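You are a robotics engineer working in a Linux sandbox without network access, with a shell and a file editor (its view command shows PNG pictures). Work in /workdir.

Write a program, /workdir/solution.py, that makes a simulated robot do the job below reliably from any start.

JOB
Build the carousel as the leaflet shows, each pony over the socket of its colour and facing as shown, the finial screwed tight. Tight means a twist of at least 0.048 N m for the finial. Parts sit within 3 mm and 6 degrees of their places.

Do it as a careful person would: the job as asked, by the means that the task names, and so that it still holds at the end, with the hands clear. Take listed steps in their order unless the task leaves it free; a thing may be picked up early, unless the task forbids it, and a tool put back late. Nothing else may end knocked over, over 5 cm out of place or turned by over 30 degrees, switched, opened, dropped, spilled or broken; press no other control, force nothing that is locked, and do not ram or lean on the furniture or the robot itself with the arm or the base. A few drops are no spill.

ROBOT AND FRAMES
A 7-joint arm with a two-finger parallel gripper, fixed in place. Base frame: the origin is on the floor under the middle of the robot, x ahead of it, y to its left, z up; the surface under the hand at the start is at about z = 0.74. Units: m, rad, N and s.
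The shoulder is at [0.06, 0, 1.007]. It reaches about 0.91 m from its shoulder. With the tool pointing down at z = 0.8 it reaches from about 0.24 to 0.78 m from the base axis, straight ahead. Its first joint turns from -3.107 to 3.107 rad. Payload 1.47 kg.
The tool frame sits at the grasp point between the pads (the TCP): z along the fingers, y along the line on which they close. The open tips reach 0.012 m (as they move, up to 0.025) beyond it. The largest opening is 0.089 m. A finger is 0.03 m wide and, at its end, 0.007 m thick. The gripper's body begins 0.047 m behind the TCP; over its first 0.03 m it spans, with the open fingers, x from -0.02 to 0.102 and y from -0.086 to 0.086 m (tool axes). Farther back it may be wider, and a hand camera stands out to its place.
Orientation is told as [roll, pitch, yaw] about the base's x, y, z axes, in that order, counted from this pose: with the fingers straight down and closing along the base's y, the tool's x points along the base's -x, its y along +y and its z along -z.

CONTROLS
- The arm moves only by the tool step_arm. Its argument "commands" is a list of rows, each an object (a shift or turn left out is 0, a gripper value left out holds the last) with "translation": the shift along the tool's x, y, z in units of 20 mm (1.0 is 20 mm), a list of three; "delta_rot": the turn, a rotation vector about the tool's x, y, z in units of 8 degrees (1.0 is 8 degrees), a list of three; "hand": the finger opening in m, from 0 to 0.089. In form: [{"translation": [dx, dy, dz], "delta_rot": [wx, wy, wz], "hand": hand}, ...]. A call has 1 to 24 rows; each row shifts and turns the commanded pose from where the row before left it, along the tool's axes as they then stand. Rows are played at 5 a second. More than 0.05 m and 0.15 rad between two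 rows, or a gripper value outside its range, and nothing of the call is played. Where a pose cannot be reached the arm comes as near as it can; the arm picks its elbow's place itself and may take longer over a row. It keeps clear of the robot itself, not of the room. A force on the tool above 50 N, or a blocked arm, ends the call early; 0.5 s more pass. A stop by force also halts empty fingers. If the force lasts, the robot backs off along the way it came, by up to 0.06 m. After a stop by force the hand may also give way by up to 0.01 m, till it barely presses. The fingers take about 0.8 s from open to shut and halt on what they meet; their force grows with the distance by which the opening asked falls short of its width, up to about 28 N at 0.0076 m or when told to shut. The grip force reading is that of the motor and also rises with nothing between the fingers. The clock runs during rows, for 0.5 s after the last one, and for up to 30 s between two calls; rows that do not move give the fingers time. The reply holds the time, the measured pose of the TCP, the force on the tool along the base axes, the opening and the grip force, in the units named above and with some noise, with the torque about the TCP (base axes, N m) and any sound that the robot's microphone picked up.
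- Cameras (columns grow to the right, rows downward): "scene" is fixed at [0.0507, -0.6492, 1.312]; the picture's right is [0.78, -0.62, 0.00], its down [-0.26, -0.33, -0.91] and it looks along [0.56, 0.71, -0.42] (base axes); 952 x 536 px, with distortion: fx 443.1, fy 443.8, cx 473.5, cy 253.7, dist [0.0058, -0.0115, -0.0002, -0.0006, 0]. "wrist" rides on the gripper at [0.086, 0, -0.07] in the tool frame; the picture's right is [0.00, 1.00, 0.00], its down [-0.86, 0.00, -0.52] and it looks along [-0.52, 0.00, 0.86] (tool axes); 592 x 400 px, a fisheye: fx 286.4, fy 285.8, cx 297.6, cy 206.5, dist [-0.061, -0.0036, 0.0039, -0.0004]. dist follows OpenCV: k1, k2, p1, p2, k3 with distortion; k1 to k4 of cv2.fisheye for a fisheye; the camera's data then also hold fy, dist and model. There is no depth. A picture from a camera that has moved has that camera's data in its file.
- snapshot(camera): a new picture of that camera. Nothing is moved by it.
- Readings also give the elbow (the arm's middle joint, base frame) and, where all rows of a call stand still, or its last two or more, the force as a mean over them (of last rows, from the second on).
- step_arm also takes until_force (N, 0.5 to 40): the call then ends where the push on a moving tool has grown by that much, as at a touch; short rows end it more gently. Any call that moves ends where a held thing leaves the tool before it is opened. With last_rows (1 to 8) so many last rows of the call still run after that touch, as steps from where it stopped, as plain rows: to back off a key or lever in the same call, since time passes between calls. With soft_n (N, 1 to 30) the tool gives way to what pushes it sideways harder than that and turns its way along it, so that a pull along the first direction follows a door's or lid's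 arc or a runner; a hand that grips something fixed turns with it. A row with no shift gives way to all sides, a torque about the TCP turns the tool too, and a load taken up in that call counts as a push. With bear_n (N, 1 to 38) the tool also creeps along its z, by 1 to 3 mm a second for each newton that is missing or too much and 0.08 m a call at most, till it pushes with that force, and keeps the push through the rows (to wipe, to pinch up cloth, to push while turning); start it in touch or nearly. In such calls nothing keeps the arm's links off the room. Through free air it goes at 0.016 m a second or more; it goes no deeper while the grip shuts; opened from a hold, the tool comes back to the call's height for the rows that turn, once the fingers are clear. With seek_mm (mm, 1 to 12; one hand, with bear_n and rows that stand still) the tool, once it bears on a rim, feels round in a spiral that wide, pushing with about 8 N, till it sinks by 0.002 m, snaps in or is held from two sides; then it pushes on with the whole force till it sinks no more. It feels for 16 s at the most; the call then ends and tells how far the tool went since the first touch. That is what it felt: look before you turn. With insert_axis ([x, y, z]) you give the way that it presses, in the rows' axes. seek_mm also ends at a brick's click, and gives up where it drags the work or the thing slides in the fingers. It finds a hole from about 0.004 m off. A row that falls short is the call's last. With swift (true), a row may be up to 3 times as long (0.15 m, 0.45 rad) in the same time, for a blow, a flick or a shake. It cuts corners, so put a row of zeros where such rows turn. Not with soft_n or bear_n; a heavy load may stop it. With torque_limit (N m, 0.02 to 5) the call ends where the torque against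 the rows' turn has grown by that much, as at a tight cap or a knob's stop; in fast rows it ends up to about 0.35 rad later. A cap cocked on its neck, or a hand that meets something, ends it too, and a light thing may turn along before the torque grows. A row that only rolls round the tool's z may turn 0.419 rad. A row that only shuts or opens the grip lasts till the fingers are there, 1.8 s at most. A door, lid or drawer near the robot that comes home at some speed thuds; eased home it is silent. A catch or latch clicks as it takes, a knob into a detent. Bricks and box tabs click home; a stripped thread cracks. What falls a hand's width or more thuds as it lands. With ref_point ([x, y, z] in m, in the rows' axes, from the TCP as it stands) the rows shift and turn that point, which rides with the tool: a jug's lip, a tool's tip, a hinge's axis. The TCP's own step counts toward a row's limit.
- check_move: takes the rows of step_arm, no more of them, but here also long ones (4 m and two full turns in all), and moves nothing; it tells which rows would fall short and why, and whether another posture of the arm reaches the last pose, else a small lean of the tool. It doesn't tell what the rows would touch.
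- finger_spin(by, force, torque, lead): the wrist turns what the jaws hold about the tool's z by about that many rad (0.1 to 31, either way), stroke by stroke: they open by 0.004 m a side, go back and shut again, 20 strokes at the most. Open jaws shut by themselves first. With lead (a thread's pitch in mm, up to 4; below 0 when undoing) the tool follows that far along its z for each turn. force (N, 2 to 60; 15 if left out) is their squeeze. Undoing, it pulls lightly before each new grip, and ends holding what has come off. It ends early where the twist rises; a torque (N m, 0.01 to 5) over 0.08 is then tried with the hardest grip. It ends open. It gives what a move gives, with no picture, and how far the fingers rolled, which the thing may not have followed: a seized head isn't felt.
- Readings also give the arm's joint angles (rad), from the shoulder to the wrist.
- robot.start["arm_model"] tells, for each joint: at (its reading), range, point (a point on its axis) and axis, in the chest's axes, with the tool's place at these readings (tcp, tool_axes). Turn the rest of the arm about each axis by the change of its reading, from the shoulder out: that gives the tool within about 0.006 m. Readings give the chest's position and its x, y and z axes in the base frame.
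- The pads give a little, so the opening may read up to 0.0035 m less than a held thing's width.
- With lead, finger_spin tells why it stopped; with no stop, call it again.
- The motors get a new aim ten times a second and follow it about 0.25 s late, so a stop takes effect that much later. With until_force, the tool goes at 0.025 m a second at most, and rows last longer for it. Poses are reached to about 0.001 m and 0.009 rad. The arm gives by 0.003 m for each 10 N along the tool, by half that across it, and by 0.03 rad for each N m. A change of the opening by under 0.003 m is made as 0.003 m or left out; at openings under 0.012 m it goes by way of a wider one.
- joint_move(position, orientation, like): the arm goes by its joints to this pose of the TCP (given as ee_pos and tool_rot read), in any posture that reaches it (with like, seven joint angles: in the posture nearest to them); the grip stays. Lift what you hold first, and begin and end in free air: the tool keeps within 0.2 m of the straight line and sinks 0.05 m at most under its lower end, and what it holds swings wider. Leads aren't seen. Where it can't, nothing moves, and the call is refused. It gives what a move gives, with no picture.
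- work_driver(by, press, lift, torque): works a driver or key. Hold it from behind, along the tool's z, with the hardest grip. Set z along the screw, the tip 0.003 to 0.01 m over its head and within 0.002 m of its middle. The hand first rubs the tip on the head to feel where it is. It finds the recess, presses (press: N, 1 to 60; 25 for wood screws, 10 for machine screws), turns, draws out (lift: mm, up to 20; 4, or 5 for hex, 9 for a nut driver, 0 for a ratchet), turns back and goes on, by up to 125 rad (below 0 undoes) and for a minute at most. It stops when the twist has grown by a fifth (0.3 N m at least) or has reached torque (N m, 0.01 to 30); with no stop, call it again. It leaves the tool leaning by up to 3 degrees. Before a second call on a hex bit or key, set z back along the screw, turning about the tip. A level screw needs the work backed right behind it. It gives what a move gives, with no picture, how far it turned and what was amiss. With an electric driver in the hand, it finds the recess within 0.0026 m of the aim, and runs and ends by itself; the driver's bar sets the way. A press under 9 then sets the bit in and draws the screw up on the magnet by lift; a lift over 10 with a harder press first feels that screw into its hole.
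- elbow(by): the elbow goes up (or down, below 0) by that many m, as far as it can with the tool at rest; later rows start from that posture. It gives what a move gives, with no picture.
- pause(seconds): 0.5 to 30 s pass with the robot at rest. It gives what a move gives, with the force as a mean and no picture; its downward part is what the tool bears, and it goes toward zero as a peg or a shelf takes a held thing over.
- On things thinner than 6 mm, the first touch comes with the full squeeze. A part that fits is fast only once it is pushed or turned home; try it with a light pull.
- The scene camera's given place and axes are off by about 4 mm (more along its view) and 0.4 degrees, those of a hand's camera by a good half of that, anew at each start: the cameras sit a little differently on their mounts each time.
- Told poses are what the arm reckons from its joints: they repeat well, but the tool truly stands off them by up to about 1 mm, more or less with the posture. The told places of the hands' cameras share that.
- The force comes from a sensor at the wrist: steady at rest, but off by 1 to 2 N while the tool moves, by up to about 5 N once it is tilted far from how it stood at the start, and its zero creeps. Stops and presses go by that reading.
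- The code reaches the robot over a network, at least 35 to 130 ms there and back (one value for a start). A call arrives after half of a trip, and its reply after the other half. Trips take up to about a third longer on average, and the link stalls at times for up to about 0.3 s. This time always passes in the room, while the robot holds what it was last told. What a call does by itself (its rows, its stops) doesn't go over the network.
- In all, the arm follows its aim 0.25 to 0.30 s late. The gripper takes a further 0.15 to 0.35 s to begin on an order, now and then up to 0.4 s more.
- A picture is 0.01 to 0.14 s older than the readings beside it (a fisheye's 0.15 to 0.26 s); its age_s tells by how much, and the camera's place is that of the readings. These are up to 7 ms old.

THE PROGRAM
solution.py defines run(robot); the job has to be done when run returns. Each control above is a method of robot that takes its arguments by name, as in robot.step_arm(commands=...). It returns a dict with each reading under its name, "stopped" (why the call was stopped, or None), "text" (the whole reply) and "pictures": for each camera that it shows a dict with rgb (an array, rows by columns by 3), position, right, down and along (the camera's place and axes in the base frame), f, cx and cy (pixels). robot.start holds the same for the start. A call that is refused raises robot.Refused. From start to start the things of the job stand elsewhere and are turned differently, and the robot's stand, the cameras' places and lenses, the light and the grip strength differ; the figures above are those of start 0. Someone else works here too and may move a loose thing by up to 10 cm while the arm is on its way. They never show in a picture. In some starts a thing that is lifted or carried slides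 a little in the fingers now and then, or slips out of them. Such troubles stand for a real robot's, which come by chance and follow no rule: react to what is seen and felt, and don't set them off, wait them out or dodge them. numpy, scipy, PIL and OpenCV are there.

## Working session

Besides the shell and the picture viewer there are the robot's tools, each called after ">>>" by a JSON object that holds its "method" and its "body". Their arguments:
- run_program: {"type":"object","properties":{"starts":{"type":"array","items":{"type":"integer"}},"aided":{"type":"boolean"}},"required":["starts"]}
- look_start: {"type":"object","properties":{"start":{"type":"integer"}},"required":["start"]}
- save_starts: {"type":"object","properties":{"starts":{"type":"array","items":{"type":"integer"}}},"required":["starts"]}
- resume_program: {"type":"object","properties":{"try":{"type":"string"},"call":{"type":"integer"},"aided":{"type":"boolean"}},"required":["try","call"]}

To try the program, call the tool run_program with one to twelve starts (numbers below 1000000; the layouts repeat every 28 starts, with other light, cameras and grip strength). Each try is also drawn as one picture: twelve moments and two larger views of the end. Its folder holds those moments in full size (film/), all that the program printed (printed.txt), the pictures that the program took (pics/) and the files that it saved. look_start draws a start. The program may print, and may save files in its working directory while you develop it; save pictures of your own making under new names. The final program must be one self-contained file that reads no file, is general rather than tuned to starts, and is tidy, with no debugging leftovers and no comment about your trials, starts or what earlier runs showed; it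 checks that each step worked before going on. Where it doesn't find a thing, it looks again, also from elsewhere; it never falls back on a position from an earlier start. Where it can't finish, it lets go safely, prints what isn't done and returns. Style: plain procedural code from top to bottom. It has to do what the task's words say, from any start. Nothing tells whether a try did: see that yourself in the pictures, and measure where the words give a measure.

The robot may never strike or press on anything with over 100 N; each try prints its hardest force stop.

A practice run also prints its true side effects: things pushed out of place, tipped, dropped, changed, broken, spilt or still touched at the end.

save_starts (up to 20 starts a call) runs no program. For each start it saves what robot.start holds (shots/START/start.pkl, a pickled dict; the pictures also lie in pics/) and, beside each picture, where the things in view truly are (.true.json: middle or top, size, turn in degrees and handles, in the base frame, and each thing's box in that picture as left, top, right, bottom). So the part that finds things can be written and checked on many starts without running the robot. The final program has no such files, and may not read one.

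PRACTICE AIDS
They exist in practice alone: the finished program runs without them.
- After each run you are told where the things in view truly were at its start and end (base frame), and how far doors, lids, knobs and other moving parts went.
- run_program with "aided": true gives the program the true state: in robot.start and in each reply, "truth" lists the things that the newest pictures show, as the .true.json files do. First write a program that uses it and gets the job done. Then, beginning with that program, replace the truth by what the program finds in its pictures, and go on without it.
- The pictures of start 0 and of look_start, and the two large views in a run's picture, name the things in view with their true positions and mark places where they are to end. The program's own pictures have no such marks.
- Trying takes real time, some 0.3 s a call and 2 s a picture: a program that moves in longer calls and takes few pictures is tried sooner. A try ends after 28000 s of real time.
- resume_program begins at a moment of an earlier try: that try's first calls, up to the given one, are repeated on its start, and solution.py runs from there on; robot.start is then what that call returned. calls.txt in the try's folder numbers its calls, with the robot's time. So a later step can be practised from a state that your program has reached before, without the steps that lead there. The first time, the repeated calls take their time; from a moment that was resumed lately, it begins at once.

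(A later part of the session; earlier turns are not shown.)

```bash
cd /workdir && cat src/e_move.py src/f_grip.py src/g_job.py
```

```text
# ---------------------------------------------------------------- moving

def about(axis, angles):
    return Rotation.from_rotvec(np.outer(angles, np.eye(3)[axis])).as_matrix()


def forward(q):
    """Tool poses, elbows and wrists for rows of joint angles, the third joint being kept at zero."""
    upper = about(2, q[:, 0]) @ about(1, q[:, 1])
    fore = upper @ about(1, q[:, 3])
    hand = fore @ about(2, q[:, 4]) @ about(1, q[:, 5])
    elbow = SHOULDER + upper @ UPPER_ARM
    wrist = elbow + fore @ FOREARM
    T = np.tile(np.eye(4), (len(q), 1, 1))
    T[:, :3, :3] = hand @ about(2, q[:, 6] + np.pi)
    T[:, :3, 3] = wrist + hand @ WRIST_TO_TOOL
    return T, elbow, wrist


def inverse(poses):
    """Joint angles for tool poses, and their strain: 0 is easy, and from 1 on a pose is out of reach."""
    T = np.array(poses)
    a, b = np.linalg.norm(UPPER_ARM), np.linalg.norm(FOREARM)
    bend_a, bend_b = np.arctan2(UPPER_ARM[0], UPPER_ARM[2]), np.arctan2(FOREARM[0], FOREARM[2])
    R = T[:, :3, :3] * [-1, -1, 1]
    flange = T[:, :3, 3] - WRIST_TO_TOOL[2] * R[:, :, 2] - SHOULDER
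    q, wrist = np.zeros((len(T), 7)), flange
    for _ in range(16):
        span = np.linalg.norm(wrist, axis=1)
        d = np.clip(span, 0.1, a + b - 1e-4)
        q[:, 0] = np.arctan2(wrist[:, 1], wrist[:, 0])
        q[:, 1] = np.arccos(wrist[:, 2] / span) - np.arccos((a * a + d * d - b * b) / (2 * a * d)) - bend_a
        q[:, 3] = np.arccos((d * d - a * a - b * b) / (2 * a * b)) + bend_a - bend_b
        M = (about(2, q[:, 0]) @ about(1, q[:, 1] + q[:, 3])).transpose(0, 2, 1) @ R
        q[:, 4] = np.arctan2(M[:, 1, 2], M[:, 0, 2])
        q[:, 5] = np.arccos(np.clip(M[:, 2, 2], -1, 1))
        q[:, 6] = np.arctan2(M[:, 2, 1], -M[:, 2, 0])
        link = R[:, :, 0] * np.cos(q[:, 6:]) - R[:, :, 1] * np.sin(q[:, 6:])
        wrist, before = flange - WRIST_TO_TOOL[0] * link, wrist
    strains = [(span - 0.58) / 0.058, (0.3 - span) / 0.07, (0.26 - np.hypot(wrist[:, 0], wrist[:, 1])) / 0.1,
               (np.abs(q[:, 6]) - 2.4) / 0.5, (0.7 - q[:, 5]) / 0.35, (q[:, 5] - 2.3) / 0.4,
               (np.abs(q[:, 4]) - 1.2) / 0.6, (np.abs(q[:, 0]) - 2.4) / 0.4,
               np.linalg.norm(wrist - before, axis=1) / MM]
    return q, np.max(strains, 0)


def room(without=()):
    """Points on the surfaces of all known things, and of the robot's own stand."""
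    things = bodies(without) + [(S['shapes']['stand'], shift(*SHOULDER))]
    return np.vstack([carry(T, p['skin']) for shape, T in things for p in shape if p['facing'] is None])


def clearance(shape, T, points):
    """How far a shape stays from the points, up to 3 cm."""
    local = carry(back(T), points[np.abs(points - T[:3, 3]).max(1) < 0.36])
    least = 0.03
    for p in shape:
        if p['facing'] is None:
            offset = local - p['centre']
            near = local[np.einsum('ij,ij->i', offset, offset) < (p['radius'] + least) ** 2]
            least = (near @ p['planes'][:, :3].T + p['planes'][:, 3]).max(1).min(initial=least)
    return least


def height_of(shape, T):
    """How far a shape's lowest point is above the table."""
    return min(carry(T, p['points'])[:, 2].min() for p in shape) - TABLE


def leeway(T, points):
    """How far the hand and what it holds would be from the table and the points, with the tool at T."""
    moving = [(hand_shape(S['opening']), T)] + [(shape, T @ grip) for shape, grip in S['held']]
    return min(min(clearance(shape, at, points), height_of(shape, at)) for shape, at in moving)


def forearm_clear(q, points):
    _, elbow, wrist = forward(q)
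    tall = points[points[:, 2] > wrist[:, 2].min() - 0.08]
    centres = np.vstack([wrist + t * (elbow - wrist) for t in (0, 0.2, 0.4, 0.6)])
    tall = tall[np.linalg.norm(tall[:, :2] - SHOULDER[:2], axis=1) > 0.12]
    return centres[:, 2].min() > TABLE + 0.08 and (not len(tall) or cdist(centres, tall).min() > 0.08)


def heard(reply):
    """Takes in the readings of a move, and tells whether it ran to its end."""
    S['now'], S['opening'] = reply, reply['grip_width']
    S['tool'] = frame(Rotation.from_euler('xyz', reply['tool_rot']).as_matrix() * [-1, 1, -1], reply['ee_pos'])
    if reply.get('stopped'):
        S['aim'] = S['tool']
    if S['held'] and ('left the tool' in (reply.get('stopped') or '') or S['opening'] < S['width'] - 4 * MM):
        S['held'] = []
        raise RuntimeError('it slipped from the fingers')
    return not reply.get('stopped')


def between(A, B, step=0.04):
    """Evenly spaced poses on the straight way from A to B, ending with B."""
    D = back(A) @ B
    spin = spin_of(D)
    count = int(max(np.linalg.norm(D[:3, 3]) / step, np.linalg.norm(spin) / 0.14)) + 1
    return [A @ shift(*D[:3, 3] * t) @ turn(*spin * t) for t in np.arange(1, count + 1) / count]


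def follow(poses, step=0.04, **options):
    """Moves the tool along straight lines through the poses, and tells whether it got to the end."""
    way = [S['aim']]
    for T in poses:
        way += between(way[-1], T, step)
    moves = [back(A) @ B for A, B in zip(way, way[1:])]
    rows = [{'translation': (D[:3, 3] / 0.02).tolist(), 'delta_rot': (spin_of(D) / (8 * DEG)).tolist()} for D in moves]
    S['aim'] = way[-1]
    return all(heard(S['robot'].step_arm(commands=rows[i:i + 24], **options)) for i in range(0, len(rows), 24))


def set_fingers(opening):
    heard(S['robot'].step_arm(commands=[{'hand': float(np.clip(opening, 0, OPEN))}]))


def settle(T):
    """Puts the arm, which is at or near T, into the posture that all planning counts on."""
    angles = Rotation.from_matrix(T[:3, :3] * [-1, 1, -1]).as_euler('xyz')
    S['aim'] = T
    return heard(S['robot'].joint_move(position=T[:3, 3].tolist(), orientation=angles.tolist(),
                                       like=inverse([T])[0][0].tolist()))


def raised(T, height):
    """The pose lifted to a height, and drawn toward the robot as far as its reach demands."""
    inward = unit(np.append(SHOULDER[:2] - T[:2, 3], 0))
    lift = max(height - T[2, 3], 0)
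    poses = [shift(*inward * d + (0, 0, lift)) @ T for d in np.arange(0, 1.5 * lift + 1e-9, 0.01)]
    return poses[np.argmax(inverse(poses)[1] < 0.95)]


def ascent(T, height, points):
    """The upper end of a clear way from T up to the height, plumb if that can be; None if there is no way."""
    need = min(leeway(T, points) - 3 * MM, 8 * MM)
    for slant in np.array([(0, 0), (1, 0), (-1, 0), (0, 1), (0, -1)]) * 0.6 * max(height - T[2, 3], 0):
        way = between(T, raised(shift(*slant) @ T, height), 0.015)
        if inverse(way[-1:])[1][0] < 1.3 and all(leeway(pose, points) > need for pose in way):
            return way[-1]
    return None


def route(goal):
    """The lowest way to the goal that is clear: up, across by the joints, and down. None if there is none."""
    points = room()
    least = [min(leeway(T, points) - 3 * MM, 15 * MM) for T in (S['aim'], goal)]
    low = min(S['aim'][2, 3], goal[2, 3])
    for height in np.arange(low, 1.22, 0.025):
        start, end = ascent(S['aim'], height, points), ascent(goal, height, points)
        if start is None or end is None:
            continue
        q = inverse([start, end])[0]
        count = int(np.abs((q[1] - q[0]) * [1.3, 1.5, 1, 1.3, 1, 1, 1]).max() / 0.11) + 1
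        across = list(forward(np.linspace(*q, 3 * count + 1))[0])
        q, strain = inverse(across + between(end, goal, 0.015))
        need = max(least) if count > 2 else min(least)
        if strain.max() < 1.3 and forearm_clear(q, points) and all(leeway(T, points) > need for T in across):
            return [start] + across[3:-1:3] + [end]
    return None


def travel(goal):
    way = route(goal)
    if way is None:
        raise RuntimeError('there is no clear way')
    if not (follow(way) and settle(way[-1]) and (np.allclose(way[-1], goal) or follow([goal]))):
        raise RuntimeError('the arm was stopped on its way')


def look():
    heard(S['robot'].pause(seconds=0.5))
    view = new_view(S['robot'].snapshot(camera='wrist')['pictures']['wrist'], S['tool'], S['opening'])
    return develop(view) if 'white' in S else view


# ---------------------------------------------------------------- choosing a grip

def family(kind):
    return 'pony' if kind.endswith('pony') else kind


def holds(kind, upright, final):
    """Ways to have a part between the pads, as (cost, tool pose in the part's frame, width)."""
    width, low, high, heights = GRIPS[family(kind)]
    line = np.outer(np.arange(low, high, 0.5) + 0.25, (0, 0, MM))
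    tilts = [a for a in range(-60, 61, 5) if upright or abs(a) > 25] + ([] if upright or final else [-90, -75, 75, 90])
    sides, depths = (-9, -5, 0, 5, 9), (12, 8, 5, 3)
    if kind == 'finial' and final:
        tilts, sides, depths = [0], [0], [8, 7]
    if kind == 'pole' and not final:
        heights += (52,)
    ways = [(0, width, line, np.eye(4), product([0], heights, [0], tilts, sides, depths))]
    if family(kind) == 'pony':
        flank = np.vstack([p['skin'][p['skin'][:, 1] > 7.9 * MM] for p in S['shapes'][kind] if p['colour']])
        ways = [(0, 16, flank, np.eye(4), product((-12, 0, 12, 18, 24), (24, 30, 36, 42), (0, 180), tilts, [0], [12]))]
        if not final:
            ways.append((30, width, line, np.eye(4), product([-4], heights, (-90, 90), tilts, sides, depths)))
    if kind.endswith('bead') and not upright and not final:
        end_on = shift(z=LENGTHS[kind] / 2 * MM) @ turn(x=90 * DEG)
        ways.append((30, LENGTHS[kind], carry(end_on, line - line.mean(0)), end_on,
                     product([0], [0], (0, 180), [0], sides, [7])))
    found = []
    for extra, width, contact, lie, choices in ways:
        reach = finger_reach((width - 1) * MM) / MM
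        for ahead, height, yaw, tilt, side, depth in choices:
            G = (lie @ shift(ahead * MM, 0, height * MM) @ aim(yaw * DEG, tilt * DEG)
                 @ shift(side * MM, 0, (depth - reach) * MM))
            x, _, z = carry(back(G), contact).T / MM
            inside = np.min([reach - z, 36 - reach + z, 15 - np.abs(x), (11 - np.abs(x) + 0.8 * (reach - z)) / 1.3], 0)
            touch = np.clip(inside / 2, 0, 1).sum() / 2
            if touch > 2:
                cost = extra + 0.25 * abs(tilt) + 0.25 * abs(tilt - 25) + abs(side) + 200 / touch + 0.2 * abs(ahead)
                found.append((cost + 0.2 * abs(height - heights[0]), G, width * MM))
    return found


def stand_off(T, distance, width):
    """The tool drawn back from a grip: upward, but along its fingers where they are under a pony's chin and tail."""
    return T @ shift(z=-distance) if width > LENGTHWISE else shift(z=distance) @ T


def hand_gap(hand, T, points):
    """The hand's clearance, in which the slim fingertips may come nearer than the rest."""
    return min(2.5 * clearance(hand[:2], T, points), clearance(hand[2:], T, points), AMPLE)


def workable(poses, width, extras):
    """Which of these tool poses come from above and keep the hand, shut or open, off the table."""
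    poses = np.array(poses)
    corners = np.vstack([p['points'] for extra in extras for p in hand_shape(width + extra)])
    lowest = (poses[:, 2, :3] @ corners.T).min(1) + poses[:, 2, 3] - TABLE
    level = np.abs(poses[:, 2, 1]) < (0.15 if len(poses) > 1 else 0.5)
    return np.flatnonzero((poses[:, 2, 2] < -0.45) & level & (lowest > TIP_GAP))


def stance(poses, lift, width, extras, points, ample):
    """Which of these tool poses is easiest and leaves the hand room to come and go from above, and its cost."""
    poses, usable = np.array(poses), workable(poses, width, extras)
    hands = [hand_shape(width + extra) for extra in extras]
    best = np.inf, None
    if len(usable):
        q, strain = inverse([*poses[usable], *(shift(z=lift) @ poses[usable])])
        strain = np.maximum(strain.reshape(2, -1).max(0), 0)
        costs = 25 * strain ** 2 + np.abs(q[:len(usable), 6]) + 4 * np.abs(q[:len(usable), 4])
        for i in np.argsort(costs):
            gap, cost = ample, costs[i] if strain[i] < 1 else np.inf
            T = poses[usable[i]]
            way = [shift(z=lift * t) @ T for t in (0.25, 0.6, 1)] + [stand_off(T, 0.045, width)]
            for hand, pose in [(hand, T) for hand in hands] + [(hands[0], pose) for pose in way]:
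                if cost < best[0] - 1:
                    gap = min(gap, hand_gap(hand, pose, points))
                    cost = costs[i] + 0.15 / gap - 0.15 / ample if gap > MARGIN else np.inf
            if cost < best[0] - 1 and forearm_clear(q[i:i + 1], points):
                best = cost, usable[i]
    return best


def choose_grip(part, seats, lift, final):
    """The tool's poses for taking a part and for setting it on one of the seats, or None if there are none.

    A pony that is only to be moved may be taken with the hand rolled, so that it tips into line with the pads.
    """
    kind, P = part['kind'], part['pose']
    spins = [turn(z=a * DEG) for a in SPINS.get(family(kind), range(0, 360, 15))]
    upright = lean_of(P) < 20 * DEG
    ends = [P]
    if kind in LENGTHS and not upright:
        ends.append(P @ shift(z=LENGTHS[kind] * MM) @ turn(np.pi * np.cos(np.pi / 8), np.pi * np.sin(np.pi / 8)))
    points = room(without=[part])
    own = np.vstack([p['skin'] for p in shape_of(part) if p['facing'] is None])
    spike = carry(back(seats[0]), points)
    spike = spike[(np.hypot(spike[:, 0], spike[:, 1]) < (0.011 if len(spins) > 1 else 0.11)) & (spike[:, 2] > 0) & final]
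    slides = SLIDES.get(kind, [0]) if final else DROPS.get(kind, [0])
    rolls = (0, -10, 10, -18, 18, -26, 26) if family(kind) == 'pony' and upright and not final else (0,)
    options = []
    for (cost, G, width), slide in product(holds(kind, upright, final), slides):
        shut, ajar = hand_shape(width - MM), hand_shape(width + RELEASE)
        gap = hand_gap(ajar, shift(z=slide * MM) @ G, spike) if cost < 160 else 0
        if gap > MARGIN and clearance(shut[2:] + ajar[:2], G, own) > 1.5 * MM:
            options += [(cost + 0.15 / gap + 0.25 * slide + 6 * bool(slide) + 1.5 * abs(roll), gap, G, width, slide, roll)
                        for roll in rolls if not roll or width < LENGTHWISE]
    best, tried = (np.inf, None), {}
    for cost, gap, G, width, slide, roll in sorted(options, key=lambda option: option[0]):
        direction = (*G[:3, 1:3].round(2).flat, roll)
        if cost > best[0] - 3 or tried.get(direction, 0) > 2:
            continue
        tip = carry(G, np.array([0, 0, finger_reach(width)]))
        tipped = shift(*tip) @ turn(x=roll * DEG) @ shift(*-tip)
        wider = APPROACH + abs(roll) * MM
        takes = [end @ spin @ tipped @ G for end in ends for spin in spins]
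        goals = [shift(z=slide * MM) @ seat @ spin @ G for seat in seats for spin in spins]
        if not (len(workable(takes, width, (wider, -MM))) and len(workable(goals, width, (RELEASE, -MM)))):
            continue
        tried[direction] = tried.get(direction, 0) + 1
        taking, i = stance(takes, RISE, width, (wider, -MM), points, AMPLE)
        if cost + taking < best[0]:
            setting, j = stance(goals, lift - slide * MM, width, (RELEASE, -MM), points, gap)
            if cost + taking + setting < best[0]:
                best = cost + taking + setting, {
                    'pose': ends[i // len(spins)], 'take': takes[i], 'tipped': tipped, 'goal': goals[j],
                    'rest': goals[j] @ back(spins[i % len(spins)] @ G), 'width': width, 'open': width + wider,
                    'slide': slide * MM}
    return best[1]


# ---------------------------------------------------------------- looking round

def parts_of(kind):
    return [part for part in S['parts'] if part['kind'] == kind]


def bearing(point):
    return np.arctan2(point[1], point[0] - SHOULDER[0])


def look_at(point, distance, yaw, tilts=(0, 15, -15, 30)):
    """Takes a picture of the point from a clear place, with the camera on about this side of it."""
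    points = room()
    for turned, tilt, more in sorted(product(np.arange(-180, 180, 20), tilts, (0, 0.04, 0.08, 0.14)),
                                     key=lambda c: abs(c[0]) + abs(c[1] - tilts[0]) + 400 * c[2]):
        T = shift(*point) @ aim(yaw + turned * DEG, tilt * DEG) @ shift(*-(CAMERA + (distance + more) * SIGHT))
        if inverse([T])[1][0] < 0.9 and leeway(T, points) > 0.02 and route(T):
            travel(T)
            return look()
    raise RuntimeError('there is no place to look from')


def survey(radius, height, first, yaw, tilt):
    """Pictures from an arc over the table, leaving out the places that the hand can't get to."""
    views = []
    for azimuth in np.arange(first, 61 - first, 30) * DEG:
        T = shift(SHOULDER[0], 0, height) @ turn(z=azimuth) @ shift(radius) @ aim(yaw * DEG, tilt * DEG)
        if leeway(T, room()) > 0.02 and route(T):
            travel(T)
            views.append(look())
    return views


def place(part, T):
    """Notes a part's new pose; what is mounted on the base goes with the base."""
    if part is S['base']:
        for rider in S['parts']:
            if 'step' in rider and rider['pose'] is not None:
                rider['pose'] = T @ back(part['pose']) @ rider['pose']
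    part['pose'] = T


def measure(part, views, slack=None):
    """Fits a part's pose to the pictures, and tells whether they show it there."""
    if slack is None:
        upright = lean_of(part['pose']) < 0.3
        loose = 0.4 * MM if part['kind'] == 'pole' and upright else 5 * MM
        slack = [loose, loose, 0.1 * MM, 0, 0, 0 if part['kind'] in ROUND and upright else 0.3]
    T, share, count = fit(views, shape_of(part), part['pose'], slack, bodies(without=[part]))
    if share > 0.45 and count > 15:
        place(part, T)
    return share > 0.45 and count > 15


def gone(part, view):
    """Whether the picture has a good sight of the part's place and does not show it there."""
    others = bodies(without=[part])
    _, share, count = fit([view], shape_of(part), part['pose'], [MM, MM, MM, 0, 0, 0], others, (4, 2))
    return count > 25 and share < 0.15


def measure_pole(pole, seat, views):
    """Finds how a pole leans in its socket, which has play; gives the share of its outline that was seen."""
    others, slack = bodies(without=[pole]), [0.3 * MM, 0.3 * MM, 0.2 * MM, 0.015, 0.015, 0]
    leans = [(0, 0)] + [(r * np.cos(a), r * np.sin(a)) for r, count in ((2.3 * DEG, 6), (4.6 * DEG, 12))
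                        for a in np.arange(count) * 2 * np.pi / count]
    fits = [fit(views, shape_of(pole), seat @ turn(*lean), slack, others, (4, 2, 2)) for lean in leans]
    pole['pose'], share, _ = max(fits, key=lambda found: found[1] - lean_of(found[0]))
    return share


def rack_slots():
    return [rack['pose'] @ shift(x * MM, 0, 5 * MM) for rack in parts_of('rack') if rack['pose'] is not None
            for x in (-66, -22, 22, 66)]


def resemblance(part, views, T):
    """How well the pictures agree that the part is at T."""
    known = bodies(without=[part])
    T, share, _ = fit(views, shape_of(part), T, ON_TABLE, known, (4, 2))
    return np.sqrt(likeness(views, [unexplained(view, known) for view in views], shape_of(part), T) * share)


def search(views, fallen):
    """Finds the things whose places aren't known, and looks again from elsewhere while one is missing."""
    for tour in TOURS[1:] + [None]:
        for part in S['parts']:
            if part['pose'] is None and 'step' not in part:
                slots = rack_slots() if part['kind'] == 'pole' else []
                T, score = max([(T, resemblance(part, views, T)) for T in slots]
                               + [find(part['kind'], views, bodies(), fallen)], key=lambda found: found[1])
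                part['pose'] = T if score > LIKE else None
        if tour is None or all(part['pose'] is not None or 'step' in part for part in S['parts']):
            return
        views = views + survey(*tour)


def take_stock():
    """Finds all things, and how the camera sits on the hand."""
    follow([raised(S['aim'], TOURS[0][1])])
    S['parts'] = [{'kind': kind, 'pose': None} for kind in STOCK]
    views = survey(*TOURS[0])
    S['white'] = table_white(views)
    views = [develop(view) for view in views]
    search(views, False)
    foot, deck, roof, rack = (parts_of(kind)[0] for kind in ('foot', 'deck', 'roof', 'full rack'))
    if any(part['pose'] is None for part in (foot, deck, roof, rack)):
        raise RuntimeError('not all parts are to be seen')
    S['base'], rack['kind'] = foot, 'rack'
    S['parts'] += [{'kind': 'pole', 'pose': T} for T in rack_slots()]
    S['ground'] = ConvexHull([T[:2, 3] for _, T in bodies()]).equations
    close = [[look_at(part['pose'][:3, 3], distance, bearing(part['pose'][:3, 3]) + yaw * DEG) for yaw in yaws]
             for part, distance, yaws in ((deck, 0.2, (130, 0, -130)), (foot, 0.3, (-135, -45, 45, 135)))]
    calibrate(views + close[0] + close[1], [foot, deck, roof])
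    for part in S['parts']:
        if part['pose'] is not None:
            measure(part, views)
    if not (measure(deck, close[0]) and measure(foot, close[1])):
        raise RuntimeError('things have moved')


def restock():
    """Looks over the whole table anew, for what has fallen or has been moved."""
    views = survey(*TOURS[0])
    base = S['base']
    if resemblance(base, views, base['pose']) < LIKE or not measure(base, views):
        T, score = find(base['kind'], views, [], False)
        if score > LIKE:
            place(base, T)
    for part in S['parts']:
        if part is not base and 'step' not in part and part['pose'] is not None and part['kind'] != 'leaflet':
            measure(part, views)
            if resemblance(part, views, part['pose']) < LIKE:
                part['pose'] = None
    search(views, True)
```

```bash
cd /workdir && cat src/h_build.py; cat src/z_dev.py; cat build.sh ed.py
```

```text
# ---------------------------------------------------------------- handling

def grasp(part, plan):
    """Looks at the part from close by, and shuts the fingers on it."""
    part['pose'] = plan['pose']
    set_fingers(plan['open'])
    views = []
    if plan['take'][2, 0] < -0.2:
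        views.append(look_at(part['pose'][:3, 3], 0.2, yaw_of(plan['take']), (15, 0, 30)))
    travel(shift(z=RISE) @ plan['take'])
    views.append(look())
    if not measure(part, views) or gone(part, views[-1]):
        raise RuntimeError('it is not where it was')
    take = part['pose'] @ back(plan['pose']) @ plan['take']
    if not (follow([stand_off(take, 0.04, plan['width'])]) and follow([take], 5 * MM, until_force=6)):
        raise RuntimeError('the hand met something')
    set_fingers(0)
    if abs(S['opening'] - plan['width'] + MM) > 4 * MM:
        set_fingers(plan['width'] + RELEASE)
        follow([stand_off(take, 0.04, plan['width'])], 0.02)
        raise RuntimeError('the fingers missed it')
    grip = back(S['tool']) @ part['pose'] @ plan['tipped']
    grip[1, 3] = (back(take) @ part['pose'] @ plan['tipped'])[1, 3]
    S.update({'held': [(shape_of(part), grip)], 'in hand': part, 'width': S['opening']})
    part['pose'] = None


def pick(part, plan):
    grasp(part, plan)
    take = S['aim']
    if not (follow([shift(z=0.02) @ take], 5 * MM) and follow([shift(z=RISE) @ take])):
        raise RuntimeError('it does not come free')


def check_hold(view):
    """Measures how the part lies in the fingers, in which it may have slid down."""
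    shape, grip = S['held'][0]
    kind, T = S['in hand']['kind'], view['tool'] @ grip
    across = unit(np.cross(view['tool'][:3, 1], T[:3, 2]))
    axes = np.column_stack([across, np.cross(T[:3, 2], across), T[:3, 2]])
    spin = {'deck': 0.1, 'column': 0.05, 'roof': 0.05}.get(kind, 0.002)
    swing = 0.002 if kind in ROUND else 0.02
    pads = carry(view['tool'], np.array([0, 0, 0.015]))
    best = -1
    for sunk in (0, 3, 6, 9, 12) if kind != 'ring' else (0,):
        slack = [0.2 * MM, 0.2 * MM, MM, 0.002, swing, spin]
        slid, share, _ = fit([view], shape, shift(z=-sunk * MM) @ T, slack, bodies(), axes=axes, pivot=pads)
        if share - 0.15 * bool(sunk) > best:
            best, S['held'] = share - 0.15 * bool(sunk), [(shape, back(view['tool']) @ slid)]


def let_go(rise):
    """Opens the fingers and lifts the hand off."""
    S['held'] = []
    set_fingers(S['width'] + MM + RELEASE)
    away = stand_off(S['aim'], 0.04, S['width'])
    follow([away, shift(z=max(S['aim'][2, 3] + rise - away[2, 3], 0)) @ away], 0.02)


def free_spots(part):
    """Places among the parts on the table that are free and easy to reach, the best first."""
    r, a = (v.ravel() for v in np.meshgrid(np.arange(0.34, 0.66, 0.02), np.arange(-60, 120, 3) * DEG))
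    spots = SHOULDER[:2] + np.column_stack([r * np.cos(a), r * np.sin(a)])
    outside = np.maximum((spots @ S['ground'][:, :2].T + S['ground'][:, 2]).max(1), 0)
    gaps = cdist(spots, room(without=[part])[::3, :2]).min(1) - max(p['radius'] for p in shape_of(part))
    start = S['aim'] if part['pose'] is None else part['pose']
    costs = (np.abs(r - 0.48) + 0.2 * np.linalg.norm(spots - start[:2, 3], axis=1)
             + 5 * np.maximum(0.08 - gaps, 0) + 5 * outside)
    best = []
    for i in np.argsort(costs):
        if len(best) < 3 and gaps[i] > 0.02 and outside[i] < 0.02 and all(
                np.linalg.norm(spots[i] - other) > 0.07 for other in best):
            best.append(spots[i])
    return best


def put_down(seat, drop=0):
    """Sets the held part on the table, or lets it go just above."""
    travel(shift(z=0.03) @ seat @ back(S['held'][0][1]))
    check_hold(look())
    follow([shift(z=0 if drop else -6 * MM) @ seat @ back(S['held'][0][1])], 1.6 * MM, until_force=3)
    let_go(RISE)
    S['in hand']['pose'] = shift(z=-drop) @ seat


def stage(part, seat):
    """Moves a part that can't be mounted from where it lies to a better place, upright if that can be done."""
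    lying = shift(*-part['pose'][:2, 3]) @ part['pose']
    spots = free_spots(part)
    choices = []
    if part['kind'] != 'pole':
        choices += [[shift(*spot, TABLE) @ turn(z=yaw_of(seat) + bearing(spot) - bearing(seat[:3, 3]) + a * DEG)
                     for a in yaws] for yaws in ((0, -25, 25), range(0, 360, 45)) for spot in spots]
    if lean_of(lying) > 20 * DEG:
        choices += [[shift(*spot) @ turn(z=a * DEG) @ lying for a in range(0, 360, 45)] for spot in spots]
    for seats in choices:
        plan = choose_grip(part, seats, RISE, False)
        if plan:
            pick(part, plan)
            return put_down(plan['rest'], plan['slide'])
    raise RuntimeError('there is no way to take it')


def free_hand():
    """Gets the hand empty and into free air, whatever it was doing."""
    for _ in range(10):
        if leeway(S['aim'], room()) > 0.012 or not follow([raised(S['aim'], S['aim'][2, 3] + 0.02)], 5 * MM, until_force=10):
            break
    if S['held']:
        part, grip = S['in hand'], S['held'][0][1]
        rests_ = rests(part['kind'], part['kind'] == 'pole')[:1]
        seats = [shift(*spot) @ turn(z=a * DEG) @ rest for spot in free_spots(part) for a in range(0, 360, 30)
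                 for rest in rests_]
        if part['kind'] == 'pole':
            seats = [seat @ turn(z=a * DEG) for seat in seats for a in range(0, 360, 15)]
        i = stance([seat @ back(grip) for seat in seats], RISE, S['width'], (RELEASE,), room(), AMPLE)[1]
        if i is None:
            let_go(RISE)
        else:
            put_down(seats[i])


# ---------------------------------------------------------------- assembling

def mounted(kind, socket):
    return next((part for part in S['parts'] if part.get('step') == (kind, socket)), None)


def seat_of(kind, socket):
    """Where a part sits when it is mounted, and where it first meets the rod, the socket or the pole."""
    base = S['base']['pose']
    if socket is None:
        return base @ shift(z=ON_ROD[kind] * MM), base @ shift(z=ROD_TOP * MM)
    base = base @ turn(z=socket * 90 * DEG) @ shift(SOCKET_RADIUS) @ turn(z=90 * DEG)
    if kind == 'pole':
        return base @ shift(z=SOCKET_FLOOR * MM), base @ shift(z=SOCKET_TOP * MM)
    top = frame(base[:3, :3], carry(mounted('pole', socket)['pose'], np.array([0, 0, LENGTHS['pole'] * MM])))
    if family(kind) == 'pony':
        return base @ shift(z=(SOCKET_TOP + LENGTHS[SOCKETS[socket][2]] - BELLY) * MM), top @ shift(z=-BELLY * MM)
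    return base @ shift(z=SOCKET_TOP * MM), top


def tool_for(seat, plan):
    """The tool pose near the planned one that puts the held part on the seat."""
    grip = S['held'][0][1]
    if family(S['in hand']['kind']) != 'pony':
        seat = seat @ turn(z=yaw_of(back(seat) @ plan['goal'] @ grip))
    return seat @ back(grip)


def sight_pole(socket):
    """Looks at a mounted pole from two sides, to tell where its top is."""
    outward = yaw_of(S['base']['pose']) + socket * 90 * DEG
    point = carry(seat_of('pole', socket)[0], np.array([0, 0, 0.07]))
    sides = sorted((outward - 45 * DEG, outward + 45 * DEG), key=lambda yaw: abs(wrap(yaw - yaw_of(S['aim']))))
    views = [look_at(point, 0.19, yaw, (-10, 0, 15)) for yaw in sides]
    if not measure(S['base'], views):
        raise RuntimeError('the carousel is not where it was')
    measure_pole(mounted('pole', socket), seat_of('pole', socket)[0], views)


def line_up(kind, socket, plan):
    """Brings the held part over its way in, and measures both of them there."""
    travel(shift(z=HOVER) @ tool_for(seat_of(kind, socket)[1], plan))
    view = look()
    check_hold(view)
    if gone(S['base'], view):
        raise RuntimeError('the carousel is not where it was')
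    measure(S['base'], [view], [0.3 * MM, 0.3 * MM, 0.1 * MM, 0, 0, 0.01 * (S['base']['kind'] == 'base')])


def thread(kind, socket, plan):
    """Feels for the way in, first at the entry and then in rings round it; gives the offset that worked."""
    on_pole = socket is not None and kind != 'pole'
    rings = ((0, 2), (2, 6)) if on_pole else ((0, 1), (2.2, 6), (4.4, 11))
    for radius, angle in [(r * MM, a * 2 * np.pi / count) for r, count in rings for a in range(count)]:
        aside = shift(radius * np.cos(angle), radius * np.sin(angle))
        entry = aside @ tool_for(seat_of(kind, socket)[1], plan)
        follow([shift(z=S['aim'][2, 3] - entry[2, 3]) @ entry])
        if follow([shift(z=-9 * MM) @ entry], 1.6 * MM, until_force=3):
            return aside
        follow([shift(z=(HOVER if on_pole else 5 * MM)) @ S['aim']])
        if on_pole:
            sight_pole(socket)
            line_up(kind, socket, plan)
    raise RuntimeError('it finds no way in')


def lower(kind, goal):
    """Lowers a threaded part to the goal; the parts that would drag the light foot along are not pressed."""
    if goal[2, 3] + 4 * MM > S['aim'][2, 3] or follow([shift(z=4 * MM) @ goal], 5 * MM, until_force=8):
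        follow([shift(z=(0.5 if kind in ('ring', 'deck') else -3) * MM) @ goal], 1.2 * MM, until_force=3)


def screw_down(seat):
    """Turns the finial, which stands on the rod between the fingers, till it stops twice at the twist asked for."""
    S['held'] = []
    stops = 0
    for _ in range(14):
        reply = S['robot'].finger_spin(by=2 * np.pi, force=15, torque=TWIST, lead=PITCH)
        heard(reply)
        stops = stops + 1 if 'torque asked' in (reply.get('stopped') or '') else 0
        S['aim'] = S['tool']
        follow([shift(z=max(S['tool'][2, 3] - seat[2, 3], 0)) @ seat])
        if stops > 1:
            break
    S['tight'] = stops > 1
    follow([shift(z=RISE) @ S['aim']], 0.02)


def confirm(part, kind, socket):
    """Looks from up to three sides whether the part is on its seat, and notes it as mounted if it sits right."""
    base, shape = S['base'], shape_of(part)
    side = yaw_of(S['tool']) if socket is None else yaw_of(base['pose']) + socket * 90 * DEG
    for turned in (0, 70, -70):
        part['pose'] = seat_of(kind, socket)[0]
        view = look_at(carry(part['pose'], shape[0]['centre']), 0.22, side + turned * DEG, (-10, 5, 20))
        part['pose'] = None
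        measure(base, [view])
        seat = seat_of(kind, socket)[0]
        if kind == 'pole':
            T, share, count = seat, measure_pole(part, seat, [view]), 100
        else:
            poses = [seat @ shift(z=-TABLE + rise * MM) @ T for T in rests(kind, False)
                     for rise in ((0, 4, 8) if kind == 'finial' else (0,))]
            T = max(poses, key=lambda T: likeness([view], [view['clear']], shape, T))
            T, share, count = fit([view], shape, T, [0.4 * MM, 0.4 * MM, 2 * MM, 0.005, 0.005, 0.3 * (kind not in ROUND)],
                                  bodies())
        off = back(seat) @ T
        if count > 15 and share > 0.4 and np.linalg.norm(off[:3, 3]) < (10 if kind == 'finial' else 3) * MM:
            part['pose'] = seat @ shift(z=off[2, 3] * (kind == 'finial')) @ turn(z=yaw_of(off))
            if kind == 'deck':
                base.update(kind='base', pose=part['pose'] @ shift(z=-ON_ROD['deck'] * MM))
                part['pose'] = None
            if {'pony': abs(yaw_of(off)) < 4 * DEG, 'finial': S['tight'] and off[2, 3] < 2.5 * MM}.get(family(kind), True):
                part['step'] = kind, socket
            return True
    part['pose'] = None
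    return False


def plan_for(spare, seat, lift):
    """One of the spare parts and a grip that takes it to the seat; the part is first moved if there is none."""
    for _ in range(4):
        for part in spare:
            plan = choose_grip(part, [seat], lift, True)
            if plan:
                return part, plan
        spare = spare[1:] + spare[:1]
        stage(spare[0], seat)
    raise RuntimeError('there is no grip that serves')


def mount(kind, socket):
    """Fetches a part and puts it on; one that is already on its rod or pole is only turned."""
    spare = [part for part in parts_of(kind) if 'step' not in part and part['pose'] is not None]
    if not spare:
        raise RuntimeError('it is nowhere to be seen')
    if socket is not None and kind != 'pole':
        sight_pole(socket)
    seat, entry = seat_of(kind, socket)
    threaded = np.linalg.norm(spare[0]['pose'][:3, 3] - seat[:3, 3]) < 12 * MM
    part, plan = plan_for(spare, seat, entry[2, 3] - seat[2, 3] + HOVER)
    if threaded:
        grasp(part, plan)
    else:
        pick(part, plan)
        line_up(kind, socket, plan)
    if kind == 'finial':
        seat, entry = (tool_for(T, plan) for T in seat_of(kind, socket))
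        if not threaded:
            follow([shift(z=S['aim'][2, 3] - entry[2, 3]) @ entry])
            follow([shift(z=-8 * MM) @ entry], MM, until_force=2)
        screw_down(seat)
    else:
        aside = np.eye(4) if threaded else thread(kind, socket, plan)
        lower(kind, aside @ shift(z=plan['slide']) @ tool_for(seat_of(kind, socket)[0], plan))
        let_go(entry[2, 3] + HOVER + 0.01 - (S['aim'] @ S['held'][0][1])[2, 3])
    if not confirm(part, kind, socket):
        raise RuntimeError('it is not on its seat')


def recover(kind, socket):
    """Frees the hand and finds out how things stand now."""
    free_hand()
    lost = [part for part in parts_of(kind) if part['pose'] is None and 'step' not in part]
    near = np.linalg.norm(S['aim'][:2, 3] - seat_of(kind, socket)[0][:2, 3]) < 0.08
    if not (lost and near and confirm(lost[0], kind, socket)):
        restock()


def attempt(name, work, *step):
    """Does a piece of work, and tells whether it went without a setback."""
    try:
        work(*step)
    except (RuntimeError, S['robot'].Refused) as trouble:
        print(f'{name}: {trouble}')
        return False
    return True


def run(robot):
    S.update({'robot': robot, 'hands': {}, 'held': [], 'parts': [], 'shapes': part_shapes(),
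              'camera error': np.eye(4), 'tight': False})
    heard(robot.start)
    S['aim'] = S['tool']
    if not any(attempt('taking stock', take_stock) for _ in range(3)):
        print('Nothing is built: the parts were not found.')
        return
    for i, (kind, socket) in enumerate(STEPS):
        for _ in range(ATTEMPTS):
            if not mounted(kind, socket) and not attempt(kind, mount, kind, socket):
                attempt(kind, recover, kind, socket)
        if not mounted(kind, socket):
            attempt('letting go', free_hand)
            print('Not mounted:', ', '.join(name for name, _ in STEPS[i:]))
            return
    print('The carousel is built and the finial is tight.')


# ================================================================ DEV
import pickle, time, traceback, os
LOG = None; VIEWS = []; TRUTH = {}; LAST = {}; PREV = {}
def log(*a):
    print(*a, file=LOG); LOG.flush()
def print_(*a): log('!!! #%d' % S['robot'].n, *a)
def f1(v, k=1000, n=1): return '(' + ' '.join('%.*f' % (n, x * k) for x in np.ravel(v)) + ')'
class Spy:
    def __init__(s, r): s.r = r; s.start = r.start; s.n = 0; s.Refused = r.Refused
    def __getattr__(s, name):
        def call(**kw):
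            s.n += 1
            r = getattr(s.r, name)(**kw)
            if r.get('truth') is not None and name == 'snapshot': TRUTH['now'] = r['truth']
            if name not in ('snapshot', 'check_move') and (r.get('stopped') or name in ('finger_spin',) or VERBOSE):
                T = frame(Rotation.from_euler('xyz', r['tool_rot']).as_matrix() * [-1, 1, -1], r['ee_pos'])
                log('  #%d' % s.n, name[:4], len(kw.get('commands', [])), kw.get('until_force', ''), 'at', f1(T[:3, 3], n=0), 'e', f1(T[:3, 3] - S['aim'][:3, 3]), 'F', f1(r['ft_force'], 1), 'w %.1f' % (r['grip_width'] * 1000), r.get('fingers rolled', ''), short(r.get('stopped')))
            for line in r['text'].splitlines():
                if 'heard' in line.lower(): log('  #%d SOUND' % s.n, line[:100])
            return r
        return call
VERBOSE = False
SEEN = set()
def short(t):
    if not t: return ''
    k = ''.join(c for c in t if not c.isdigit()); new = k not in SEEN; SEEN.add(k)
    return t[:100] if new else t[:30]
def near_truth(kind, T):
    kind = kind.replace('base', 'foot'); c = np.vstack([p['points'] for p in S['shapes'][kind]]); c = carry(T, (c.min(0) + c.max(0)) / 2)
    o = [t for t in TRUTH.get('now', []) if kind.split()[-1].replace('roof', 'canopy') in t['name'] and 'stand' not in t['name']]
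    if not o: return ''
    t = min(o, key=lambda t: np.linalg.norm(t['centre'] - c))
    return 'err' + f1(c - t['centre']) + ' tilt %s/%.1f' % (t['tilt'], lean_of(T) / DEG) + (' dyaw %.0f' % (wrap(yaw_of(T) - t['yaw'] * DEG) / DEG) if 'pony' in kind else '')
def wrapfn(name, after=None, before=None):
    f = globals()[name]
    def g(*a, **k):
        c = before(*a, **k) if before else None
        r = f(*a, **k)
        if after: after(r, c, *a, **k)
        return r
    globals()[name] = g
def _look(v, c):
    VIEWS.append({**{k: v[k] for k in ('raw', 'told', 'tool', 'opening', 'focal', 'middle', 'dist')}, 'n': S['robot'].n, 'step': LAST.get('step'),
                  'grip': [g for _, g in S['held']], 'parts': [dict(p) for p in S['parts']], 'truth': TRUTH.get('now'), 'cam': S['camera error']})
wrapfn('look', _look)
def _fit(r, c, views, shape, T, *a, **k):
    LAST['fit'] = r; LAST.setdefault('fits', []).append(r[1])
    if LAST.get('confirm') and shape is LAST['confirm'][1] and LAST['confirm'][0] != 'pole':
        log('  #%d confirm %.2f %d' % (S['robot'].n, *r[1:]), 'd', f1(r[0][:3, 3] - T[:3, 3]), 'yaw %.1f' % (yaw_of(back(seat_of(*LAST['step'])[0]) @ r[0]) / DEG), near_truth(LAST['confirm'][0], r[0]))
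wrapfn('fit', _fit)
wrapfn('confirm', lambda *a: LAST.update(confirm=None), lambda part, *a: LAST.update(confirm=(part['kind'], shape_of(part))))
wrapfn('measure', lambda r, c, part, views, *a, **k: len(views) < 5 and log('  #%d measure' % S['robot'].n, part['kind'], r, '%.2f %d' % LAST['fit'][1:], 'd', f1(LAST['fit'][0][:3, 3] - c[:3, 3]), '%.1f' % (wrap(yaw_of(LAST['fit'][0]) - yaw_of(c)) / DEG), near_truth(part['kind'], LAST['fit'][0])), lambda part, *a, **k: part['pose'])
wrapfn('check_hold', lambda r, c, view: log('  #%d hold' % S['robot'].n, '%.2f/%.2f %d' % (LAST['fits'][0], max(LAST['fits']), LAST['fit'][2]), 'd', f1(S['held'][0][1][:3, 3] - c[:3, 3]), f1(spin_of(S['held'][0][1] @ back(c)), 1 / DEG), 'w %.1f' % (S['opening'] * 1000), near_truth(S['in hand']['kind'], view['tool'] @ S['held'][0][1])), lambda *a: (LAST.update(fits=[]), S['held'][0][1])[1])
wrapfn('choose_grip', lambda r, c, part, seats, lift, final: log('  plan' if final else '  stageplan', 'none' if r is None else 'tilt %.0f slide %.0f org %s j7 %s' % (np.arcsin(r['goal'][2, 0]) / DEG, r['slide'] * 1000, f1((back(r['take']) @ r['pose'])[:3, 3], n=0), f1(inverse([r['take'], r['goal']])[0][:, 6], 1)), '%.1fs' % (time.time() - c)), lambda *a: time.time())
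wrapfn('calibrate', lambda *a: log('cam', f1(S['camera error'][:3, 3]), f1(spin_of(S['camera error']))))
wrapfn('find', lambda r, c, kind, *a, **k: LAST.setdefault('stock', []).append('%s %.2f' % (kind[:7], r[1]) + ('' if r[0] is None or not LAST.get('step') else f1(r[0][:3, 3], n=0) + '%.0f' % (lean_of(r[0]) / DEG))))
wrapfn('resemblance', lambda r, c, part, *a, **k: LAST.setdefault('stock', []).append('~%s %.2f' % (part['kind'][:6], r)))
wrapfn('search', lambda *a: log('  #%d search' % S['robot'].n, ' | '.join(LAST.pop('stock', []))))
def _state(*a):
    LAST['step'] = a; log('STEP', *a, '#%d' % S['robot'].n, 't=%.0f real=%.0f' % (S['now']['clock'], time.time() - LAST['t0']))
    pickle.dump({k: S[k] for k in ('parts', 'base', 'camera error', 'white', 'aim', 'ground', 'held', 'tight')}, open('state_%d.pkl' % S['robot'].n, 'wb'))
wrapfn('mount', None, _state)
wrapfn('recover', None, _state)
_attempt = attempt
def attempt(name, work, *step):
    def g(*a):
        try: return work(*a)
        except (RuntimeError, S['robot'].Refused) as e:
            log('!!! #%d' % S['robot'].n, name, str(e)[:200]); raise
    return _attempt(name, g, *step)
wrapfn('measure_pole', lambda r, c, pole, seat, views: log('  #%d pole %.2f' % (S['robot'].n, r), near_truth('pole', pole['pose'])))
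_run = run
def run(robot):
    global LOG
    LOG = open('log.txt', 'w'); LAST['t0'] = time.time()
    try:
        _run(Spy(robot))
        if 'extra' in globals(): extra()
    except Exception:
        log(traceback.format_exc()[-700:])
    log('END t=%.0f real=%.0f' % (S['now']['clock'], time.time() - LAST['t0']), 'mounted', sum('step' in p for p in S['parts']))
    for v in VIEWS: v['raw'] = cv2.imencode('.png', v['raw'])[1] if KEEP else None
    pickle.dump((VIEWS, S.get('white')), open('views.pkl', 'wb'))
KEEP = True
#!/bin/bash
cd /workdir
cat src/[a-h]_*.py > final.py
if [ "$1" = final ]; then cp final.py solution.py; else cat final.py src/z_dev.py $1 > solution.py; fi
python3 -m py_compile solution.py && wc -l solution.py
def sub(f,a,b):
    f='/workdir/src/'+f; s=open(f).read(); assert a in s,(f,a); open(f,'w').write(s.replace(a,b))
def cut(f,a,b,new):
    f='/workdir/src/'+f; s=open(f).read(); i=s.index(a); j=s.index(b,i) if b else len(s); open(f,'w').write(s[:i]+new+s[j:])
A,B,C,D,E,F,G,H,Z='a_head.py b_shapes.py c_vision.py d_find.py e_move.py f_grip.py g_job.py h_build.py z_dev.py'.split()
```

```bash
cd /workdir && cat dv.py t11.py t8.py t12.py sm.py; ls runs | tail -20; nproc
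```

```text
exec(open('off.py').read()); exec(open('src/g_job.py').read()); exec(open('src/h_build.py').read())
def loadrun(run):
    V,S['white']=pickle.load(open(f'/workdir/runs/{run}/views.pkl','rb')); out={}
    for v in V:
        v['raw']=cv2.imdecode(v['raw'],1); v['eye']=v['told']@V[-1]['cam']; v['held']=[(S['shapes'][v['step'][0]],g) for g in v['grip']]
        out[v['n']]=v
    S['camera error']=V[-1]['cam']
    return out
def use(v):
    S['parts']=[dict(p) for p in v['parts']]; S['held']=list(v['held']); return v if 'labels' in v else develop(v)
def show(v,scale=1,crop=None):
    use(v); im=overlay(v,bodies()+[(s,v['tool']@g) for s,g in v['held']],scale,crop).copy(); cv2.putText(im,str(v['n']),(4,14),0,0.5,(0,255,255),1); return im
def f1(v,k=1000,n=1): return '('+' '.join('%.*f'%(n,x*k) for x in np.ravel(v))+')'
def truth_err(v,kind,T):
    kind=kind.replace('base','foot'); c=np.vstack([p['points'] for p in S['shapes'][kind]]); c=carry(T,(c.min(0)+c.max(0))/2)
    o=[t for t in v['truth'] or [] if kind.split()[-1].replace('roof','canopy') in t['name'] and 'stand' not in t['name']]
    if not o: return None,None
    t=min(o,key=lambda t:np.linalg.norm(t['centre']-c)); return c-t['centre'],t
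def state(run,n):
    S.update(pickle.load(open(f'/workdir/runs/{run}/state_{n}.pkl','rb'))); S['opening']=0.04; S['tool']=S['aim']
exec(open('dv.py').read())
def trial(run,n,kind,socket):
    state(run,n); seat,entry=seat_of(kind,socket)
    part=[p for p in parts_of(kind) if 'step' not in p and p['pose'] is not None][0]
    print(run,kind,f1(part['pose'][:3,3]),lean_of(part['pose'])/DEG)
    def pk(p,plan): 
        print('  pick w',plan['width'],'tilt take %.0f goal %.0f'%(np.arccos(-plan['take'][2,2])/DEG,np.arccos(-plan['goal'][2,2])/DEG),f1((back(plan['take'])@plan['pose'])[:3,3]), route(shift(z=RISE)@plan['take']) is not None); S['in hand']=p
    def pd(T,d=0): T=shift(z=-d)@T; print('  put',f1(T[:3,3]),lean_of(T)/DEG); S['in hand']['pose']=T
    globals().update(pick=pk,put_down=pd); t0=time.time()
    try: p,plan=plan_for([part],seat,entry[2,3]-seat[2,3]+HOVER); pk(p,plan)
    except RuntimeError as e: print('  FAIL',e)
    print('  %.0fs'%(time.time()-t0))
if __name__=='__main__':
  trial('012_start16',497,'finial',None)
  trial('012_start0',359,'purple pony',0)
  trial('012_start2',844,'short bead',3)
  trial('012_start9',368,'pink pony',1)
exec(open('dv.py').read())
ims=[]
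for run,ns,c in (('013_start3',(123,),(190,40,410,260)),('013_start5',(127,),(190,40,410,260)),('013_start0',(442,511),(190,110,410,330))):
  V=loadrun(run)
  for n in ns:
    v=V[n]; im=show(v,1.5,None)[int(c[1]*1.5):int(c[3]*1.5),int(c[0]*1.5):int(c[2]*1.5)]
    ims.append(np.vstack([im,cv2.resize(PAL[v['labels'][c[1]:c[3],c[0]:c[2]]],im.shape[1::-1],interpolation=0)]))
mont(ims,'v/a.png',4)
exec(open('dv.py').read())
for run in sys.argv[1:]:
  V=loadrun(run); ns=sorted(V); out=[]
  for k,n in enumerate(ns):
    v=V[n]
    if v['grip'] and v['step'][1] is not None and v['step'][0]!='pole' and v['tool'][2,3]>0.88:
        prev=[V[m] for m in ns[:k] if not V[m]['grip'] and np.linalg.norm(V[m]['tool'][:2,3]-v['tool'][:2,3])<0.12 and V[m]['step']!=v['step']][-1]
        use(prev); use(v); S['base']=[p for p in S['parts'] if p['kind']=='base'][0]
        pole=mounted('pole',v['step'][1]); seat=seat_of('pole',v['step'][1])[0]; s=''
        for views in ([v],[prev],[v,prev]):
            t0=time.time(); sh=measure_pole(pole,seat,views); e,t=truth_err(v,'pole',pole['pose']); s+=' | %.2f lean %.1f %s'%(sh,lean_of(pole['pose'])/DEG,f1(e[:2]))
        print(n,v['step'][0][:5],'true',t['tilt'],s,'%.1fs'%(time.time()-t0))
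import sys,re,glob
for d in sorted(glob.glob('/workdir/runs/%s_start*'%sys.argv[1])):
    L=open(d+'/log.txt').read().splitlines(); step=''; out=[]; hops=0
    for l in L:
        if l.startswith('STEP'):
            if hops: out.append('%s hops%d'%(step,hops))
            step=' '.join(l.split()[1:-3]).replace(' None',''); hops=0
        if re.match(r'  #\d+ step \d+ 3 ',l) and float(re.search(r'e \(\S+ \S+ (\S+)\)',l)[1])>5.5 and int(l.split()[2])>9 and 'finial' not in step: hops+=1
        if l.startswith('!!!'): out.append(l[4:70])
        if 'SOUND' in l and 'thud' not in l: out.append(l.strip()[:50])
        if 'stageplan tilt' in l: out.append('stage '+step)
        if 'Error' in l: out.append(l[:100])
    print(d.split('/')[-1],L[-1][4:],'|',' | '.join(out))
006_start0
007_start0
007_start16
007_start2
007_start21
007_start9
008_start0
009_start0
010_start0
011_start0
012_start0
012_start16
012_start2
012_start9
013_start0
013_start11
013_start2
013_start3
013_start5
013_start9
2
```

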